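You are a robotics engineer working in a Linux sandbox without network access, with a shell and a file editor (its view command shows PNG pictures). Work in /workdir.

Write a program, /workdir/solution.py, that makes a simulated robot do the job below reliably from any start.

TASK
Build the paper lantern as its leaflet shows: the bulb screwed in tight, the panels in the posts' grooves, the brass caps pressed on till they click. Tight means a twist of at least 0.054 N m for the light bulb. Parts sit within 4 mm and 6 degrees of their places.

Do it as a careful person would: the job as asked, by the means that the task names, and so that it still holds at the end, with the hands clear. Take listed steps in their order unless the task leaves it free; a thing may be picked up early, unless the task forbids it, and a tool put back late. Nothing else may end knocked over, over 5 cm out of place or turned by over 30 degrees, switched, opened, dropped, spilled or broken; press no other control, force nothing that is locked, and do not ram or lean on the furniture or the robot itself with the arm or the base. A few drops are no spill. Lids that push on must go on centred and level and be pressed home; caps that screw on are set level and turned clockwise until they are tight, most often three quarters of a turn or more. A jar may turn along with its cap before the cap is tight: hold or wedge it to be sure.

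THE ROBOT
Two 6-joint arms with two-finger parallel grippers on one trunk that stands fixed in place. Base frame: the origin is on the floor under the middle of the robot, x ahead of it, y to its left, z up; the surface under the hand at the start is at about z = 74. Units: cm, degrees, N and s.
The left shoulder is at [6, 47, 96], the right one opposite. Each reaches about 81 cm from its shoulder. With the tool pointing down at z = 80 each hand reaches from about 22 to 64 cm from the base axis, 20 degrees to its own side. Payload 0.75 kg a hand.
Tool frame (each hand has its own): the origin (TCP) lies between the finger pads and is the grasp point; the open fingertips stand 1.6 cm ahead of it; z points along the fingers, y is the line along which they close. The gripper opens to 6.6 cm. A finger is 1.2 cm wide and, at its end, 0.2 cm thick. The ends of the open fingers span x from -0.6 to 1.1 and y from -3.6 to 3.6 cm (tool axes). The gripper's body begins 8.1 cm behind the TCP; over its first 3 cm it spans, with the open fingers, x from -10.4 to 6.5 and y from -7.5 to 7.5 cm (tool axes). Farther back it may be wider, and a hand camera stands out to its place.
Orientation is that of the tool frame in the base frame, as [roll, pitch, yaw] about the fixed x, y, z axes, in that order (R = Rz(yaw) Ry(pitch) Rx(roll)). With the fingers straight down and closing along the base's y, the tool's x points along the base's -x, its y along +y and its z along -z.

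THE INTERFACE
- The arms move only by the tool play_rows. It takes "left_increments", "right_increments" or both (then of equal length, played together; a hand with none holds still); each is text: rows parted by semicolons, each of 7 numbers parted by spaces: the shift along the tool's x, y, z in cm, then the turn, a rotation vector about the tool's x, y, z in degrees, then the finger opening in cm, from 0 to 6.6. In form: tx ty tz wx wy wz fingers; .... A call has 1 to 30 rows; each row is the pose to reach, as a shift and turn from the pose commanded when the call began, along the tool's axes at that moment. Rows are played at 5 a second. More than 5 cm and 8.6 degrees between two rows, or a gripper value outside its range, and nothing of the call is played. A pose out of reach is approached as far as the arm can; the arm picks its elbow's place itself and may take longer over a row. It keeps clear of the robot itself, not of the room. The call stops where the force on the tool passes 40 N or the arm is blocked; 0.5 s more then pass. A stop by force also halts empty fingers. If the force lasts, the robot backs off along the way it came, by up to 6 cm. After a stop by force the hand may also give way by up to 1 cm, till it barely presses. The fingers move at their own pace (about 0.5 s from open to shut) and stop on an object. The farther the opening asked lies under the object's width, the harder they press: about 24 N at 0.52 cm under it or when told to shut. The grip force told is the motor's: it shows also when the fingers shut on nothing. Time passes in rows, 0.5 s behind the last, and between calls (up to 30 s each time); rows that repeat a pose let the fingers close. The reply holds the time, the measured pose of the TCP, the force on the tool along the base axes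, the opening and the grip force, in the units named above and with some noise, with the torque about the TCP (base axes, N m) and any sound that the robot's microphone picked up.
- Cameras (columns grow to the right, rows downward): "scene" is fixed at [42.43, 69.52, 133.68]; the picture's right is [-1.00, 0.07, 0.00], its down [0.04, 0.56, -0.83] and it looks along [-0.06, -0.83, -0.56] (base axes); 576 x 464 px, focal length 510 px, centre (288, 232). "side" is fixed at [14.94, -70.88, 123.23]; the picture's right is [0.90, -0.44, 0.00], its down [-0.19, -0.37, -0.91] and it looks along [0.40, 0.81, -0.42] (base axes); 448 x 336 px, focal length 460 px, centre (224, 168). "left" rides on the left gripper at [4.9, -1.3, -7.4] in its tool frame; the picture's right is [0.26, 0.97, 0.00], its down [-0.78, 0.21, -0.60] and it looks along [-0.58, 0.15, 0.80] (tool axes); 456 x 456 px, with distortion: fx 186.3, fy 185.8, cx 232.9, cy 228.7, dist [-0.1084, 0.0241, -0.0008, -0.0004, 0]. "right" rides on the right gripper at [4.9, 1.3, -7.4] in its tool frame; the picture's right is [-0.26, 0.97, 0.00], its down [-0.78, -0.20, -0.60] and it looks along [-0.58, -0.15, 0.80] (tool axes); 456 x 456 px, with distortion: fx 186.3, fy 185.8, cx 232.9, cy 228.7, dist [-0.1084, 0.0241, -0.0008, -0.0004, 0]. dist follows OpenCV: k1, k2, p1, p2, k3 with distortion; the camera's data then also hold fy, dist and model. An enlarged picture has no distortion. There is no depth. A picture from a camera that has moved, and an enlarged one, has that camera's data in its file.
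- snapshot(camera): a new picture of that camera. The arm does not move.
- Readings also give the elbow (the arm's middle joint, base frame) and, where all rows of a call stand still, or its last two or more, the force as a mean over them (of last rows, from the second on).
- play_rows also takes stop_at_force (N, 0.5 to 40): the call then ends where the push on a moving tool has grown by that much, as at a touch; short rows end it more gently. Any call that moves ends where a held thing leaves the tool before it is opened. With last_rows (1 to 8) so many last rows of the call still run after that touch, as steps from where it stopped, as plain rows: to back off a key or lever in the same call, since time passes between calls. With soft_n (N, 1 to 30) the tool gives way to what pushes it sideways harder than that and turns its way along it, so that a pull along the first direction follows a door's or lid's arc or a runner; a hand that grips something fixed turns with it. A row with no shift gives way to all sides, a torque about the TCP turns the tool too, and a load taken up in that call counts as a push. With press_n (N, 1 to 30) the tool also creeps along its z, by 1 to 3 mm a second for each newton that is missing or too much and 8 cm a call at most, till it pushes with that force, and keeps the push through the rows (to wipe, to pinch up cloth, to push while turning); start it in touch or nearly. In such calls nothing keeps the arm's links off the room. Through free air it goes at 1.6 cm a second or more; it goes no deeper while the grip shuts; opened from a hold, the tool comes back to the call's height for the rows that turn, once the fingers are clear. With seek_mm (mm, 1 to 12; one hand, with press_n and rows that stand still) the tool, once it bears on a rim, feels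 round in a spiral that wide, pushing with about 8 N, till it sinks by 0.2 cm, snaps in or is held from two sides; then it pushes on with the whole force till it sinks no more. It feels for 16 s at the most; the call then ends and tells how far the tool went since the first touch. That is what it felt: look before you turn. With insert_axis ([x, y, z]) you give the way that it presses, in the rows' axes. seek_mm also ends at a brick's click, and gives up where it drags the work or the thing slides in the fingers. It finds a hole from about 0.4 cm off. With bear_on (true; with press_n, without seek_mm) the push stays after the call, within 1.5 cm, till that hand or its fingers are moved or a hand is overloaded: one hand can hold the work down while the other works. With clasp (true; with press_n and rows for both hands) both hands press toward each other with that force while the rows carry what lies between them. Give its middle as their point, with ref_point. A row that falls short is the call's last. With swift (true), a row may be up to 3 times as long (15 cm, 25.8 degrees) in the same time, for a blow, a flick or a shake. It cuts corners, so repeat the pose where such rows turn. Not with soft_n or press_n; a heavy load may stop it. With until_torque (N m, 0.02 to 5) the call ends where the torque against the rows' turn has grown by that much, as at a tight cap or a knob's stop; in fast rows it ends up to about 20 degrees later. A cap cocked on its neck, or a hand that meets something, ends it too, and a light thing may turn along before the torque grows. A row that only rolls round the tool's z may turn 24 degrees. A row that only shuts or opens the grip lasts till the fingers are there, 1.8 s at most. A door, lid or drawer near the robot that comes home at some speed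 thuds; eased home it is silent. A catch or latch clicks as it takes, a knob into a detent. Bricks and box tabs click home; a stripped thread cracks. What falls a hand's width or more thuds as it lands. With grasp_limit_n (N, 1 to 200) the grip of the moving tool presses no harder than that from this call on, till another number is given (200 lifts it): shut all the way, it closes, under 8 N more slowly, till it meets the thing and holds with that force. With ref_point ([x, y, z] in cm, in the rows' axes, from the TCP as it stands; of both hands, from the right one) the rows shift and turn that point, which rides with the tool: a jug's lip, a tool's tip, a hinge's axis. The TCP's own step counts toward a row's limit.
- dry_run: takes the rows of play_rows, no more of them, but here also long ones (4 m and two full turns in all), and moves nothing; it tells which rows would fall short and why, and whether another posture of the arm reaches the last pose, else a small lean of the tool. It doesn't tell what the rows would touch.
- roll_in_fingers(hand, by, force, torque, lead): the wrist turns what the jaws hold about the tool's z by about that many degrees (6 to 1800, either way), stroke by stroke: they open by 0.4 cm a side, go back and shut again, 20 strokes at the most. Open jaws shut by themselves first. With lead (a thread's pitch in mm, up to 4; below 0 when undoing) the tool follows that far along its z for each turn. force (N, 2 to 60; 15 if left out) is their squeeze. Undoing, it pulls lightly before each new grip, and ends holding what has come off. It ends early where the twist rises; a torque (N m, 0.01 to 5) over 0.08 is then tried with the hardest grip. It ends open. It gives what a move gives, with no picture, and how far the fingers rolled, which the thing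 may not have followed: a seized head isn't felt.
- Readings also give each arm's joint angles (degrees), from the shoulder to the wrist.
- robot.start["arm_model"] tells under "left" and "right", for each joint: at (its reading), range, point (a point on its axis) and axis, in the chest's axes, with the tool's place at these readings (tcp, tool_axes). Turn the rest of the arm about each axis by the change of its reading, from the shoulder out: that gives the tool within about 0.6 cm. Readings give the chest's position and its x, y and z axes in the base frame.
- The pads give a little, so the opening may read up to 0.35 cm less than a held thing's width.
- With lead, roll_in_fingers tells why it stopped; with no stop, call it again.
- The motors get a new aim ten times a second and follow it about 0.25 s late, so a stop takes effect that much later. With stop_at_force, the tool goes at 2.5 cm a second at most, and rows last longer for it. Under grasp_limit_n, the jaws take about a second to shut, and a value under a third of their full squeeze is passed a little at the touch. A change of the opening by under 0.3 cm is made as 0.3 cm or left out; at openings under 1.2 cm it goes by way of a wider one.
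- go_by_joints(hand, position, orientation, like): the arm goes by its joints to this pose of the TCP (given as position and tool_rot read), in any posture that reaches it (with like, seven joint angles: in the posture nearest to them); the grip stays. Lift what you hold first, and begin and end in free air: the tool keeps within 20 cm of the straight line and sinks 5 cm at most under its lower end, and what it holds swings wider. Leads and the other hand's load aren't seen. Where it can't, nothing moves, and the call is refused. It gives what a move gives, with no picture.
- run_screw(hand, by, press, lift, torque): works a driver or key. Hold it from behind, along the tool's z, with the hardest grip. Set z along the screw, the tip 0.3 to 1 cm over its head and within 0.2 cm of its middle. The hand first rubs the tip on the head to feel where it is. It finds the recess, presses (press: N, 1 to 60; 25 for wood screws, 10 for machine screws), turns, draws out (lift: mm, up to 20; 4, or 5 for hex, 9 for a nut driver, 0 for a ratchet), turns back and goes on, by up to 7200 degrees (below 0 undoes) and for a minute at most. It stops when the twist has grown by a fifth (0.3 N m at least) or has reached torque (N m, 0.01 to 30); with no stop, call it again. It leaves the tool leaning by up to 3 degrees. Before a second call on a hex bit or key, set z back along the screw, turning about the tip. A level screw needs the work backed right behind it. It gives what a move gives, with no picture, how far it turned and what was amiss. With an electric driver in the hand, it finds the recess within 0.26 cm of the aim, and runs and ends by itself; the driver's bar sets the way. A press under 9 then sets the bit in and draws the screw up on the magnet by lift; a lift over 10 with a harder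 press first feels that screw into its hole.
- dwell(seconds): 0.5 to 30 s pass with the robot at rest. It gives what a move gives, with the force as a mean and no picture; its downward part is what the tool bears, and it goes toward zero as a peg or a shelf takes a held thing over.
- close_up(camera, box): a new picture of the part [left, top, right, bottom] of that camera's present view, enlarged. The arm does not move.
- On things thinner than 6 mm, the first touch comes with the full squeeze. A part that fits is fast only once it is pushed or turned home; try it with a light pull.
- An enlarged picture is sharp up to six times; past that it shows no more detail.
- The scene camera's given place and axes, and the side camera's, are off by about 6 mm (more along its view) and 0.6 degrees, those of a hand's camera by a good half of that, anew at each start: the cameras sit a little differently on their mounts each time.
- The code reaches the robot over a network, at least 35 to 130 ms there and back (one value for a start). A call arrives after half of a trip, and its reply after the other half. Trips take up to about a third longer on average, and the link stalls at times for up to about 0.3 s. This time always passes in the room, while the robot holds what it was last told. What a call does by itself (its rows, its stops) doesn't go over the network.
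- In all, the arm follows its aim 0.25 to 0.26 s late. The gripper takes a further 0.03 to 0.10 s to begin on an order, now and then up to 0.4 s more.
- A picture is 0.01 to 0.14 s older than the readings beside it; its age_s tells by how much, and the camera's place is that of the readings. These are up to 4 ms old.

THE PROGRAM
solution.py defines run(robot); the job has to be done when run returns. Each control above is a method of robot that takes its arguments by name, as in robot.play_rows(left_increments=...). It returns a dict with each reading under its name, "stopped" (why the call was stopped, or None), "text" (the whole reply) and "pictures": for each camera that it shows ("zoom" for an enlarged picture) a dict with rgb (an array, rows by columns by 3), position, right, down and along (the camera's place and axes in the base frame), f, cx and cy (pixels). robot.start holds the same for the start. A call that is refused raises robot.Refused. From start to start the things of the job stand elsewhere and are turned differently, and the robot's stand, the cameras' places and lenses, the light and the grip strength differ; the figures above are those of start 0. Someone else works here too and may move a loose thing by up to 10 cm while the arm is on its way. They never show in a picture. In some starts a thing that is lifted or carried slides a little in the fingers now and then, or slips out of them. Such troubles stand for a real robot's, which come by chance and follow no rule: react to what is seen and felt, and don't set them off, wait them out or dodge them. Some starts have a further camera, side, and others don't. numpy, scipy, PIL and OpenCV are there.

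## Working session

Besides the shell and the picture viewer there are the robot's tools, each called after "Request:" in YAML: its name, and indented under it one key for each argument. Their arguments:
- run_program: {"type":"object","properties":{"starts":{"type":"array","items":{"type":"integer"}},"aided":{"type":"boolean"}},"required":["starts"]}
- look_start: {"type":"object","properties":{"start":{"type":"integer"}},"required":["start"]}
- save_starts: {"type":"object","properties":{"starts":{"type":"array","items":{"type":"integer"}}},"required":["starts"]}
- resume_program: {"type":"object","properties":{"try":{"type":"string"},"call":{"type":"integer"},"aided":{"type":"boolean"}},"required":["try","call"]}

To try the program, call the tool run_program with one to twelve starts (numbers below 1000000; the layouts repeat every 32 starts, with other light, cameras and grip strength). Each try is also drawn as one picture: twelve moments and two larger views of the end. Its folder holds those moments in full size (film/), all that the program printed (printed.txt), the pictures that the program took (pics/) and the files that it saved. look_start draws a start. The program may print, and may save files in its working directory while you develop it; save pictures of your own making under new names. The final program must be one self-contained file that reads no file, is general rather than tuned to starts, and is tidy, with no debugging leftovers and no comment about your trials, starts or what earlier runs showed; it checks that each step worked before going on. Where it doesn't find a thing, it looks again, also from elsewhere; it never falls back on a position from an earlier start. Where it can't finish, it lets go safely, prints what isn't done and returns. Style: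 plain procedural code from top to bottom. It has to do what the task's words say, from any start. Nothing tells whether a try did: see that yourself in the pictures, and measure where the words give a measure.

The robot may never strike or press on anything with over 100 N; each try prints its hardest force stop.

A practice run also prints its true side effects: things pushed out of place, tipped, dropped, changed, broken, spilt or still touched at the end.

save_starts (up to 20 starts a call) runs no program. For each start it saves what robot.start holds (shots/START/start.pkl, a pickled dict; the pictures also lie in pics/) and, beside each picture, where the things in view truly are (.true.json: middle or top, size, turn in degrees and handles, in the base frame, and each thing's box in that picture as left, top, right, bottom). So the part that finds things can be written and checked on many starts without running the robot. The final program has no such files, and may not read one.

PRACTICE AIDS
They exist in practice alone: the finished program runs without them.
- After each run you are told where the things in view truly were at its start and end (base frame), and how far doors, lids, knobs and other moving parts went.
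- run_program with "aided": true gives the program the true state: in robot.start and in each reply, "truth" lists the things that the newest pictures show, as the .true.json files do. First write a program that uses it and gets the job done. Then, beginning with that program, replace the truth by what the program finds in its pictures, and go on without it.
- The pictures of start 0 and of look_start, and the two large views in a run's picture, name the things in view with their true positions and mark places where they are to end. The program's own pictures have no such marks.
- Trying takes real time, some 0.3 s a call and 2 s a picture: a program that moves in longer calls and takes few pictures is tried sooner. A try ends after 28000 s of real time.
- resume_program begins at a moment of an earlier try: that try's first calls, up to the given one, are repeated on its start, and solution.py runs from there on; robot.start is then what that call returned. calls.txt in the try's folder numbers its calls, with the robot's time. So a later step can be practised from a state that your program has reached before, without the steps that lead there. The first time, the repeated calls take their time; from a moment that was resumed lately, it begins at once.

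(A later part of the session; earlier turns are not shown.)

```bash
cd /workdir && ./lg 026_start0 | sed -n '/surveyed/,$p' | cut -c1-170 | head -150
```

```text
[84 176s] CHECKPOINT surveyed
[84 176s]   -> choose_site [46.08  5.48 74.05] yaw 0.0 tilt 0.0 cpu 56
[84 176s] ===== set_base 
[84 176s] slide_base [50.06  0.93 73.97] yaw 93.7 tilt 0.1 -> [46.08  5.48 73.97] yaw 90.0 tilt 0.1
[90 205s]   -> ease_in mm [0.2 0.5 0.1] deg [-0.2 -0.3  0.5] F [0.  0.  1.5] read [ 7.4  7.4 -5.3]
[91 206s]   -> ease_in mm [0.5 0.8 0.1] deg [-0.1 -0.3  0.9] F [0.  0.  1.5] read [10.5  8.5 -5. ]
[92 207s]   -> ease_in mm [0.7 1.  0.1] deg [-0.3 -0.3  0.4] F [0.  0.  1.5] read [10.2  8.5 -5.3]
[93 208s]   -> ease_in mm [0.7 1.5 0.1] deg [-0.2 -0.1  0.7] F [0.  0.  1.5] read [ 5.4  4.7 -4.8]
[94 209s]   -> ease_in mm [-9.1 -8.8 -0.2] deg [-0.  -0.  -1.1] F [0.  0.  1.5] read [ -9.9 -12.8   0.9]
[95 210s]   -> ease_in mm [-16.9 -19.5  -0.4] deg [ 0.1  0.2 -2.8] F [0.  0.  1.5] read [-4.8 -9.7 -1. ]
[96 211s]   -> ease_in mm [-17.  -21.1  -1.7] deg [-0.2  0.4 -2.4] F [0.  0.  1.5] read [ 1.9 -2.8 -2.9]
[97 212s]   -> ease_in mm [-17.8 -23.5  -1.5] deg [-0.   0.3 -2.8] F [0.  0.  1.5] read [ -5.1 -11.    1.8]
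[98 213s]   -> ease_in mm [-18.7 -26.4  -1.3] deg [-0.3 -0.3 -3.3] F [0.  0.  1.5] read [17.9 12.2 -7.3]
[99 214s]   -> ease_in mm [-20.5 -28.8  -1.5] deg [-0.2 -0.3 -3.8] F [0.  0.  1.5] read [13.3  7.2 -8. ]
[100 215s]   -> ease_in mm [-22.2 -31.2  -1.5] deg [-0.2 -0.3 -4.3] F [0.  0.  1.5] read [17.  10.6 -7.6]
[101 216s]   -> ease_in mm [-24.1 -31.9  -1.5] deg [-0.2 -0.3 -4.4] F [0.  0.  1.5] read [ 8.6  0.4 -3.6]
[102 218s]   -> ease_in mm [-0.7  0.5 -1.8] deg [0.2 0.3 0.1] F [0. 0. 0.] read [-4.4 -4.2  4.5]
[102 218s] let_go right base [46.38  5.2  73.79] yaw 89.8 tilt 0.3 lean 30 az 75
[106 222s]   -> slide_base [46.26  4.83 73.97] yaw 98.6 tilt 0.1
[106 222s] slide_base [46.26  4.83 73.97] yaw 98.6 tilt 0.1 -> [46.08  5.48 73.97] yaw 90.0 tilt 0.1
[113 238s]   -> ease_in mm [ 0.4 -0.3  0. ] deg [-0.2 -0.   1.3] F [0.  0.  1.5] read [  7.2 -10.2  -3.1]
[114 240s]   -> ease_in mm [ 0.9 -0.9  0.1] deg [-0.2  0.1  0.5] F [0.  0.  1.5] read [  9.  -11.   -3.5]
[115 241s]   -> ease_in mm [ 1.3 -1.5  0.1] deg [-0.2  0.   0.8] F [0.  0.  1.5] read [  8.5 -10.9  -4.8]
[116 242s]   -> ease_in mm [ 1.9 -1.7  0.3] deg [-0.4  0.1  0.7] F [0.  0.  1.5] read [  8.2 -10.6  -4.1]
[117 242s]   -> ease_in mm [ 0.7 -2.5  0.3] deg [-0.5  0.1  0.4] F [0.  0.  1.5] read [  9.4 -11.7  -4. ]
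[118 243s]   -> ease_in mm [-1.6 -3.6  0.5] deg [-0.7  0.3 -0.5] F [0.  0.  1.5] read [ 10.3 -13.1  -7.2]
[119 244s]   -> ease_in mm [ 0.2 -4.4  0.8] deg [-0.7 -0.  -1.1] F [0.  0.  1.5] read [ 11.6 -13.6  -6.5]
[120 245s]   -> ease_in mm [ 2.  -5.5  0.9] deg [-0.9 -0.  -1.2] F [0.  0.  1.5] read [ 11.8 -12.4  -7.4]
[121 246s]   -> ease_in mm [-0.1  0.3  0.8] deg [-0.2 -0.  -0.3] F [0. 0. 0.] read [-9.4 11.   4.6]
[121 246s] let_go left base [46.19  5.68 74.06] yaw 89.4 tilt 0.2 lean 15 az -1
[125 249s]   -> slide_base [46.28  5.74 73.98] yaw 98.8 tilt 0.1
[125 249s] slide_base [46.28  5.74 73.98] yaw 98.8 tilt 0.1 -> [46.08  5.48 73.98] yaw 90.0 tilt 0.1
[132 264s]   -> ease_in mm [-0.  -0.1 -0.1] deg [-0.   0.1  0.8] F [0.  0.  1.5] read [ 6.5 -8.2 -1.5]
[133 265s]   -> ease_in mm [ 0.3 -0.5  0.1] deg [-0.1 -0.   0.6] F [0.  0.  1.5] read [ 2.4 -3.1 -4.5]
[134 266s]   -> ease_in mm [ 0.7 -1.4  0.2] deg [-0.1  0.1  0.2] F [0.  0.  1.5] read [ 5.6 -6.6 -5.4]
[135 267s]   -> ease_in mm [ 1.2 -2.3  0.1] deg [-0.4  0.1  0.1] F [0.  0.  1.5] read [ 13.8 -14.6  -5.4]
[136 268s]   -> ease_in mm [ 4.2 -3.7  0.7] deg [-0.2 -0.1 -0.2] F [0.  0.  1.5] read [-3.2  5.8 -9.1]
[137 269s]   -> ease_in mm [ 7.2 -5.7  0.4] deg [-0.3 -0.3 -0.4] F [0.  0.  1.5] read [-9.  11.3  1.9]
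[138 270s]   -> ease_in mm [10.6 -8.   0.4] deg [-0.3 -0.5 -0.6] F [0.  0.  1.5] read [-10.9  13.8   2.1]
[139 271s]   -> ease_in mm [ 13.2 -11.2   0.5] deg [-0.3 -0.6 -0.5] F [0.  0.  1.5] read [-7.8 12.5  1.3]
[140 272s]   -> ease_in mm [ 16.1 -14.1   0.5] deg [-0.4 -0.8 -0.3] F [0.  0.  1.5] read [-8.2 16.1  2.2]
[141 273s]   -> ease_in mm [ 17.4 -17.1   0.4] deg [-0.4 -0.7  0.4] F [0.  0.  1.5] read [-6.9 12.6  1. ]
[142 274s]   -> ease_in mm [ 19.3 -19.8   0.5] deg [-0.4 -0.8  0.9] F [0.  0.  1.5] read [10.8 -2.6 -4.1]
[143 274s]   -> ease_in mm [ 21.3 -22.8   0.6] deg [-0.9 -0.7  1.3] F [0.  0.  1.5] read [13.4 -4.5 -3.2]
[144 276s]   -> ease_in mm [-0.3  0.3  0.5] deg [-0.2 -0.1 -0.5] F [0. 0. 0.] read [-7.1  6.1  4.3]
[144 276s] let_go left base [46.5   5.7  74.02] yaw 90.1 tilt 0.2 lean -1 az 31
[148 279s]   -> slide_base [46.37  5.65 73.98] yaw 99.6 tilt 0.0
[148 279s] slide_base [46.37  5.65 73.98] yaw 99.6 tilt 0.0 -> [46.08  5.48 73.98] yaw 90.0 tilt 0.0
[154 290s]   -> ease_in mm [-0.1 -0.2 -0.3] deg [ 0.  -0.1  1.5] F [0.  0.  1.5] read [ 7.1 -8.1  7.8]
[155 291s]   -> ease_in mm [-0.5 -0.2 -0.3] deg [-0.1  0.   1.5] F [0.  0.  1.5] read [ 11.1 -12.6  -1.4]
[156 292s]   -> ease_in mm [-0.3 -0.4 -0.1] deg [-0.1 -0.   1.3] F [0.  0.  1.5] read [ 9.1 -8.8 -3.4]
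[157 293s]   -> ease_in mm [ 0.5 -0.7 -0.1] deg [-0.1  0.   0.8] F [0.  0.  1.5] read [ 12.1 -12.5  -5.3]
[158 294s]   -> ease_in mm [ 1.6 -1.6 -0.1] deg [-0.1  0.   0.4] F [0.  0.  1.5] read [-0.5  1.7 -3.9]
[159 295s]   -> ease_in mm [ 3.  -3.1 -0.1] deg [-0.2 -0.  -0. ] F [0.  0.  1.5] read [-0.1  0.5 -4.8]
[160 296s]   -> ease_in mm [ 4.6 -5.2 -0.1] deg [-0.3 -0.  -0.5] F [0.  0.  1.5] read [ 14.1 -13.6  -4. ]
[161 297s]   -> ease_in mm [ 6.6 -7.8  0. ] deg [-0.5  0.1 -0.8] F [0.  0.  1.5] read [ 17.2 -14.7  -6. ]
[162 297s]   -> ease_in mm [  9.2 -10.3   0.6] deg [-0.4 -0.2 -0.4] F [0.  0.  1.5] read [ 1.3  2.6 -7.1]
[163 298s]   -> ease_in mm [ 11.4 -12.6   0.9] deg [-0.6 -0.2 -0.1] F [0.  0.  1.5] read [-4.3  9.7 -4.8]
[164 299s]   -> ease_in mm [ 13.7 -14.9   0.3] deg [-0.4 -0.4  0.6] F [0.  0.  1.5] read [-6.9 12.9 -1. ]
[165 300s]   -> ease_in mm [ 16.2 -17.3   0.3] deg [-0.4 -0.6  1.2] F [0.  0.  1.5] read [-4.   9.9  0.2]
[166 302s]   -> ease_in mm [-0.2 -0.2  0.2] deg [-0.2 -0.3 -0.1] F [0. 0. 0.] read [-1.5  0.9  4.9]
[166 302s] let_go left base [46.46  5.79 74.  ] yaw 90.7 tilt 0.4 lean -1 az 59
[170 305s]   -> slide_base [46.39  5.73 73.98] yaw 99.9 tilt 0.0
[170 305s] CHECKPOINT set_base 0
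[170 305s] ===== fit_next bulb
[170 305s] pick_up right bulb lean 6 az -143 at [-0.34  0.    2.86] [ 43.15 -17.    74.81] yaw -109.7 tilt 75.3
[173 322s]    see 173 right bulb q0.63 n239 s1 WIDER [ 0.21 -0.06  0.39] [-2.2  0.6  0.5]
[178 328s]   -> line_up None sd 0.151 mm [ 430.8 -175.1  794.7] deg [ 73.2  56.4 -88.3]
[178 328s]   -> pick_up width 2.59
[178 328s] put_down right [43.73 -9.42 74.86] yaw 180.0 tilt 79.0
[184 350s]   -> line_up None sd 0.142 mm [435.1 -92.6 788.6] deg [ 110.7    1.2 -141.2]
[185 352s]   -> hover mm [ 0.6  0.4 -0.6] deg [-0.1  0.   0.1]
[186 353s]   -> ease_in mm [1.1 0.8 0.5] deg [-0.  -0.1  0.1] F [-0. -0. -1.] read [0.9 0.6 3.1]
[186 353s] let_go right bulb [43.66 -9.5  74.76] yaw -180.0 tilt 78.9 lean 4 az 177
[189 356s] pick_up right bulb lean 38 az 0 at [-0.49  0.    5.41] [43.66 -9.47 74.85] yaw -179.9 tilt 78.3
[197 374s]   -> line_up None sd 0.137 mm [436.7 -97.7 788.7] deg [-107.5    2.2  138.3]
[197 374s]   -> pick_up width 3.37
[200 379s]   -> line_up base sd 0.042 mm [-1.8 -2.  79.3] deg [ -3.4   3.5 -12.3]
[201 382s]   -> hover mm [-0.1  0.4 -0.2] deg [0.2 0.1 0.1]
[202 383s]   -> ease_in mm [-1.5 -0.1  0. ] deg [-0.1  0.1  0.1] F [-0. -0. -2.] read [0.2 0.5 6.2]
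[203 383s]   -> line_up base sd 0.098 mm [-0.4 -0.4 38.7] deg [ -0.6   0.2 -14.3]
[203 383s] let_go right bulb [46.45  5.58 77.86] yaw 85.0 tilt 0.7 lean -40 az 83
[206 387s]   -> is_seated bulb 0 True mm [-0.5 -0.   0.9] deg [ -0.2   0.1 -14.5]
[206 387s] CHECKPOINT fit_next 1
[206 387s] ===== screw_bulb
[224 428s]    see 224 left base q0.10 n297 s0 REJECTED [0.03 0.04 0.  ] [-0.   0.  -0.1]
[230 442s]    see 230 left base q0.11 n301 s1 REJECTED [ 0.03  0.07 -0.01] [ 0.   0.  -1.9]
[231 442s]    see 231 scene base q0.13 n606 s1 REJECTED [ 0.07  0.02 -0.  ] [0.  0.  0.5]
[236 455s]    see 236 left base q0.12 n299 s4 REJECTED [-0.03  0.05  0.  ] [-0.1  0.  -3.9]
[241 468s]    see 241 left base q0.08 n297 s2 REJECTED [ 0.09  0.07 -0.  ] [ 0. -0. -2.]
[242 468s]    see 242 scene base q0.13 n607 s1 REJECTED [-0.03  0.03  0.  ] [-0.  -0.  -0.6]
[248 481s]    see 248 left base q0.09 n289 s2 REJECTED [-0.02 -0.12  0.01] [-0.   0.  -2.2]
[249 481s]    see 249 scene base q0.12 n588 s1 REJECTED [0.02 0.05 0.  ] [-0.  -0.   0.3]
[256 495s]    see 256 left base q0.12 n296 s5 REJECTED [-0.22 -0.03  0.04] [-0.   0.  -6.5]
[257 495s]    see 257 scene base q0.12 n562 s1 REJECTED [-0.06  0.02  0.  ] [-0.  -0.  -1.6]
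[258 497s] CHECKPOINT screw_bulb 1
[258 497s] ===== fit_next post
[258 497s] pick_up right post 1 lean 40 az 91 at [-0.23  0.   11.19] [36.02  8.27 74.06] yaw -88.7 tilt 0.1
[266 517s]   -> line_up None sd 0.193 mm [360.3  82.4 783.1] deg [  0.    0.4 -88.5]
[266 517s]   -> pick_up width 1.50
[269 522s]    see 269 scene base q0.12 n379 s0 REJECTED [-0.04  0.04  0.  ] [-0.  -0.  -0.4]
[270 522s]    see 270 right base q0.23 n226 s0 REJECTED [-0.   -0.04  0.02] [-0.  -0.   0.2]
[271 522s]    see 271 side base q0.14 n278 s3 REJECTED [ 0.13 -0.05  0.  ] [-0.  -0.  -2.6]
[272 522s]    see 272 left base q0.06 n254 s1 REJECTED [-0.09  0.09  0.01] [-0.   0.  -1.4]
[273 522s]    see 273 scene base q0.12 n355 s3 REJECTED [-0.04  0.04  0.  ] [-0.   0.  -4.1]
[274 522s]    see 274 right base q0.64 n165 s3 WIDER [-0.11  1.11  0.  ] [ 0.   0.  -7.3]
[275 522s]    see 275 left base q0.03 n270 s3 REJECTED [-0.1   0.03  0.01] [-0. -0. -0.]
[275 522s]   -> line_up base sd 0.129 mm [53.5 48.6 40.2] deg [   9.4   -7.9 -172.8]
[276 526s]   -> hover mm [ 0.7  0.2 -0.3] deg [ 0.1 -0.2 -0.1]
[277 529s]   -> ease_in mm [ 4.  -4.3 -5.3] deg [-0.4 -0.8  0.4] F [-0.56 -0.57 -1.2 ] read [ 6.9  9.2 -3. ]
[278 532s]   -> ease_in mm [ 3.1 -1.8 -4.2] deg [-0.1 -0.9  0.6] F [-0.28 -0.29 -1.5 ] read [-7.  -9.2  0.9]
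[279 533s]   -> ease_in mm [ 3.6 -0.3 -4.5] deg [ 0.2 -0.8  0.3] F [-0.  -0.  -1.5] read [0.  0.4 3.3]
[280 534s]   -> ease_in mm [ 6.1 -1.4 -6.8] deg [ 0.  -1.3  0.3] F [-0. -0. -3.] read [1.3 1.9 5.2]
[281 534s]    see 281 scene base q0.10 n456 s0 REJECTED [-0.    0.05  0.  ] [ 0.   0.  -0.3]
[282 534s]   -> line_up base sd 0.117 mm [49.3 55.2 -0.4] deg [  -0.4    0.2 -179.8]
[282 534s] let_go right post 1 [39.67 10.23 73.94] yaw -89.5 tilt 0.3 lean 38 az 91
[285 538s]    see 285 right base q0.36 n223 s0 REJECTED [ 0.02 -0.02 -0.04] [0.  0.  0.2]
[286 538s]    see 286 left base q0.02 n265 s1 REJECTED [-0.02 -0.01  0.01] [-0.  -0.  -0.2]
[286 538s]    see 286 left post 1 q0.70 n102 s18 WIDER [ 0.38 -0.3  -0.21] [ 0.8 -1.   0.5]
[287 538s]    see 287 scene base q0.06 n455 s7 REJECTED [-0.06  0.05  0.01] [-0.  -0.   0.2]
[287 538s]   -> is_seated post 1 0 False mm [ 3.  -1.1 -7.5] deg [-0.2  1.  -0.4]
[287 538s] !! Trouble: post 1 is not at its seat.
[287 538s] pick_up left post 3 lean 39 az 1 at [-0.   -0.23 11.19] [36.03 18.68 74.27] yaw 91.6 tilt 1.0
[296 558s]   -> line_up None sd 0.119 mm [360.4 188.8 784.8] deg [ 0.8 -0.8 91.6]
[296 558s]   -> pick_up width 1.50
[299 565s]    see 299 left base q0.08 n142 s4 REJECTED [ 0.27  0.06 -0.11] [ 0.1 -0.2  0.8]
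[300 565s]    see 300 scene base q0.11 n304 s2 REJECTED [-0.04 -0.13  0.  ] [ 0.  -0.  -0.2]
[301 565s]    see 301 side base q0.05 n267 s0 REJECTED [-0.01  0.05 -0.  ] [-0.   0.  -0.2]
[302 565s]    see 302 right base q0.12 n244 s6 REJECTED [ 0.24 -0.32  0.52] [-0.2 -0.3  0.4]
[303 565s]    see 303 scene base q0.13 n308 s2 REJECTED [ 0.07 -0.11 -0.  ] [-0.   0.  -0.6]
[304 565s]    see 304 right base q0.09 n272 s5 REJECTED [-0.15 -0.19 -0.01] [-0.   0.   0.5]
[305 565s]    see 305 left base q0.05 n152 s2 REJECTED [ 0.14 -0.05  0.01] [-0.  -0.   0.5]
[305 565s] lose base
[305 565s] !! Trouble: the base has moved.
[307 565s]    see 307 scene base q0.10 n397 s1 REJECTED [ 0.99 -0.59 -0.  ] [ 0.   0.  -1.7]
[307 565s]    see 307 scene base q0.13 n453 s0 REJECTED [-0.33  0.33  0.  ] [-0.   0.  -0.5]
[307 565s]   -> examine scene camera base [48.13  4.59] True [46.41  5.44 73.99] yaw 55.2 tilt 0.1
[311 574s]    see 311 right post 3 q0.71 n188 s1 WIDER [-0.14  0.47 -0.21] [ 1.9  0.7 -1.5]
[311 574s]   -> line_up base sd 0.058 mm [-52.1 -55.1  37.8] deg [-5.  -5.4 -1.9]
[312 576s]   -> hover mm [ 0.7  1.  -1.1] deg [ 0.2 -0.4 -0.1]
[313 577s]   -> ease_in mm [-0.7  2.3 -1.8] deg [ 0.5  0.1 -0.1] F [-0.79 -0.14 -1.2 ] read [ 3.1 -1.9  4.5]
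[314 580s]   -> ease_in mm [-0.7  3.3 -4.2] deg [0.7 0.3 0.2] F [-0.39 -0.07 -1.5 ] read [-4.7  7.7  1.5]
[315 582s]   -> ease_in mm [-0.3  2.5 -4.7] deg [0.4 0.1 0.1] F [-0.  -0.  -1.5] read [ 1.2 -1.3  4. ]
[316 583s]   -> ease_in mm [0.3 2.  0.6] deg [ 0.2 -0.1  0.3] F [-0. -0. -3.] read [ 0.6 -1.   7.8]
[318 583s]   -> line_up base sd 0.039 mm [-53.9 -55.2   9.7] deg [-1.4 -0.3  0.4]
[318 583s] let_go left post 3 [47.83 -2.11 74.95] yaw 55.4 tilt 1.2 lean 40 az -33
[321 587s]   -> is_seated post 3 2 True mm [0.2 0.  0.7] deg [ 0.2 -0.2 -0.3]
[321 587s] CHECKPOINT fit_next 2
[321 587s] ===== fit_next post
[321 587s] pick_up left post 4 lean 20 az 91 at [-0.28  0.   11.1 ] [36.01 23.87 74.01] yaw -88.9 tilt 0.1
```

```bash
cd /workdir && wc -l src/* && ./lg 026_start3 | tail -50
```

```text
   175 src/a_geometry.py
   160 src/b_shapes.py
   231 src/c_edges.py
   181 src/d_estimate.py
   245 src/e_motion.py
   208 src/f_looking.py
   381 src/g_finding.py
   169 src/h_grips.py
   201 src/i_handling.py
   280 src/j_steps.py
   207 src/k_site.py
   128 src/l_job.py
  2566 total
[606 1078s]   -> ease_in mm [-2.8 -1.  -7.1] deg [-0.9  1.  -0.1] F [ -0.  -0. -22.] read [-4.7 -7.8 18. ]
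[607 1079s]   -> ease_in mm [-3.3 -1.3 -7.1] deg [-0.8  0.9 -0.1] F [ -0.  -0. -25.] read [-2.8 -4.1 21.7]
[608 1080s]   -> ease_in mm [-3.8 -1.  -7. ] deg [-0.9  1.1  0.1] F [ -0.  -0. -28.] read [-4.2 -9.9 23.4]
[609 1080s]   -> ease_in mm [-4.2 -0.4 -7. ] deg [-0.9  1.1  0.1] F [ -0.  -0. -32.] read [ 1.8  3.6 33.5]
[610 1082s]   -> ease_in mm [ 2.2  1.7 -0.3] deg [ 0.1 -0.3 -0. ] F [-0. -0. -2.] read [ 8.3 13.6  1.5]
[610 1082s] let_go right cap 4 [33.78 -1.8  91.22] yaw 14.1 tilt 0.6 lean 1 az 24
[612 1085s] !! Trouble: cap 4 has not clicked.
[618 1094s]   -> ease_in mm [ 0.4  0.5 -0.3] deg [ 0.1 -0.1 -0. ] F [-0. -0. -4.] read [0.  0.9 9.8]
[619 1094s]   -> ease_in mm [-0.8 -0.1 -0.2] deg [-0.2  0.3  0. ] F [-0. -0. -7.] read [-1.9 -3.2 12. ]
[620 1096s]   -> ease_in mm [-1.   0.6 -0.3] deg [0.  0.1 0. ] F [ -0.  -0. -10.] read [-4.3 -6.9 10.3]
[621 1096s]   -> ease_in mm [-1.9 -0.2 -4.2] deg [-0.3  0.4  0.1] F [ -0.  -0. -13.] read [ 1.1  2.3 15.5]
[622 1097s]   -> ease_in mm [-2.  -0.2 -6.7] deg [-0.5  0.8  0.1] F [ -0.  -0. -16.] read [-5.2 -6.1 12.6]
[623 1098s]   -> ease_in mm [-3.  -0.8 -9.9] deg [-0.8  1.1  0.2] F [ -0.  -0. -19.] read [ 4.5  7.5 20.8]
[624 1099s]   -> ease_in mm [-3.7 -1.  -9.9] deg [-0.9  1.2  0.1] F [ -0.  -0. -22.] read [-4.7 -7.6 17.4]
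[625 1100s]   -> ease_in mm [-4.4 -1.3 -9.9] deg [-0.9  1.2  0.1] F [ -0.  -0. -25.] read [-3.8 -6.  19.8]
[626 1101s]   -> ease_in mm [-5.1 -1.2 -9.8] deg [-0.8  1.2  0.2] F [ -0.  -0. -28.] read [-2.7 -5.5 24. ]
[627 1102s]   -> ease_in mm [-6.3 -1.5 -9.8] deg [-1.   1.4  0.2] F [ -0.  -0. -32.] read [-1.7 -2.  28.1]
[628 1103s]   -> ease_in mm [-1.3 -1.  -5.1] deg [-0.5  0.5  0.2] F [-0. -0. -2.] read [ 7.3 12.   0. ]
[628 1103s] let_go right cap 4 [33.57 -2.19 90.77] yaw 14.7 tilt 0.6 lean -1 az -161
[630 1106s] !! Trouble: cap 4 has not clicked.
[637 1120s]   -> ease_in mm [ 0.1  0.4 -0.2] deg [ 0.1 -0.  -0. ] F [-0. -0. -4.] read [1.5 3.1 8.9]
[638 1121s]   -> ease_in mm [ 0.1  0.9 -0.4] deg [ 0.1 -0.  -0. ] F [-0. -0. -7.] read [ 3.   3.  12.2]
[639 1122s]   -> ease_in mm [-0.5 -0.1 -1. ] deg [-0.2  0.1 -0. ] F [ -0.  -0. -10.] read [-2.5 -4.9 14.2]
[640 1122s]   -> ease_in mm [-0.9 -0.7 -1.9] deg [-0.3  0.3  0. ] F [ -0.  -0. -13.] read [-3.1 -6.8 13.6]
[641 1123s]   -> ease_in mm [-1.  -1.8 -6.6] deg [-1.   0.7 -0.1] F [ -0.  -0. -16.] read [-3.4 -6.3 12.4]
[642 1124s]   -> ease_in mm [-0.7 -2.6 -6.6] deg [-1.2  0.7 -0.2] F [ -0.  -0. -19.] read [-3.2 -5.7 15.1]
[643 1125s]   -> ease_in mm [-0.2 -3.2 -6.9] deg [-1.   0.5 -0.2] F [ -0.  -0. -22.] read [ 3.3  6.5 24.4]
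[644 1126s]   -> ease_in mm [ 0.  -4.  -6.9] deg [-1.1  0.5 -0.2] F [ -0.  -0. -25.] read [ 5.6  7.  28.9]
[645 1127s]   -> ease_in mm [ 0.2 -4.8 -7. ] deg [-1.3  0.3 -0.1] F [ -0.  -0. -28.] read [ 3.3  5.6 29.3]
[646 1127s]   -> ease_in mm [ 0.3 -5.9 -7. ] deg [-1.4  0.4 -0.4] F [ -0.  -0. -32.] read [ 1.5  0.2 30. ]
[647 1129s]   -> ease_in mm [ 1.7  1.1 -1.5] deg [-0.  -0.1 -0. ] F [-0. -0. -2.] read [ 5.1  9.8 -0.7]
[647 1129s] let_go right cap 4 [33.65 -1.86 91.11] yaw 14.1 tilt 0.2 lean 0 az -92
[649 1132s] !! Trouble: cap 4 has not clicked.
[656 1149s]   -> ease_in mm [0.4 0.8 0. ] deg [ 0.2 -0.1  0. ] F [-0. -0. -4.] read [ 4.2  7.4 12.6]
[657 1150s]   -> ease_in mm [0.8 1.3 0. ] deg [ 0.1 -0.2 -0. ] F [-0. -0. -7.] read [ 3.9  6.2 14.1]
[658 1150s]   -> ease_in mm [-0.4  0.3 -2.1] deg [-0.1  0.   0.1] F [ -0.  -0. -10.] read [ 4.2  7.  17.3]
[659 1151s]   -> ease_in mm [-1.  -0.  -2.5] deg [-0.4  0.3 -0. ] F [ -0.  -0. -13.] read [-3.5 -5.4 13.1]
[660 1152s]   -> ease_in mm [-2.  -0.5 -3.9] deg [-0.5  0.4 -0. ] F [ -0.  -0. -16.] read [ 1.1 -0.3 16. ]
[661 1153s]   -> ease_in mm [-3.4 -0.3 -7.3] deg [-0.6  0.8 -0. ] F [ -0.  -0. -19.] read [-2.8 -6.  15.2]
[662 1154s]   -> ease_in mm [-4.5 -0.3 -7.3] deg [-0.5  1.1 -0. ] F [ -0.  -0. -22.] read [-3.2 -5.6 17.8]
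[663 1155s]   -> ease_in mm [-5.7 -0.2 -7.3] deg [-0.6  1.2  0.1] F [ -0.  -0. -25.] read [-4.6 -6.  21.1]
[664 1155s]   -> ease_in mm [-6.3  0.4 -7.2] deg [-0.7  1.4  0.1] F [ -0.  -0. -28.] read [-5.8 -9.9 23.5]
[665 1157s]    reply play_rows stopped in row 2 (right hand): the force on the tool passed its limit at 40 N (the readings are from after the stop); the commanded pose is now the measured one
[666 1157s]   -> ease_in mm [-6.9  0.6 -7.2] deg [-0.5  1.5  0.2] F [ -0.  -0. -32.] read [5.2 6.9 1. ]
[667 1158s]   -> ease_in mm [-0.6 -0.8 -4.5] deg [-0.1  0.4  0.2] F [-0. -0. -2.] read [ 8.6 12.4  0.7]
[667 1158s] let_go right cap 4 [33.66 -2.11 90.82] yaw 14.5 tilt 0.4 lean 0 az 163
[669 1161s] !! Trouble: cap 4 has not clicked.
[669 1161s] !! Stopped: a step has failed again and again.
[671 1168s] !! Not done: cap.
[671 1168s] END real 1926s cpu 154s
```

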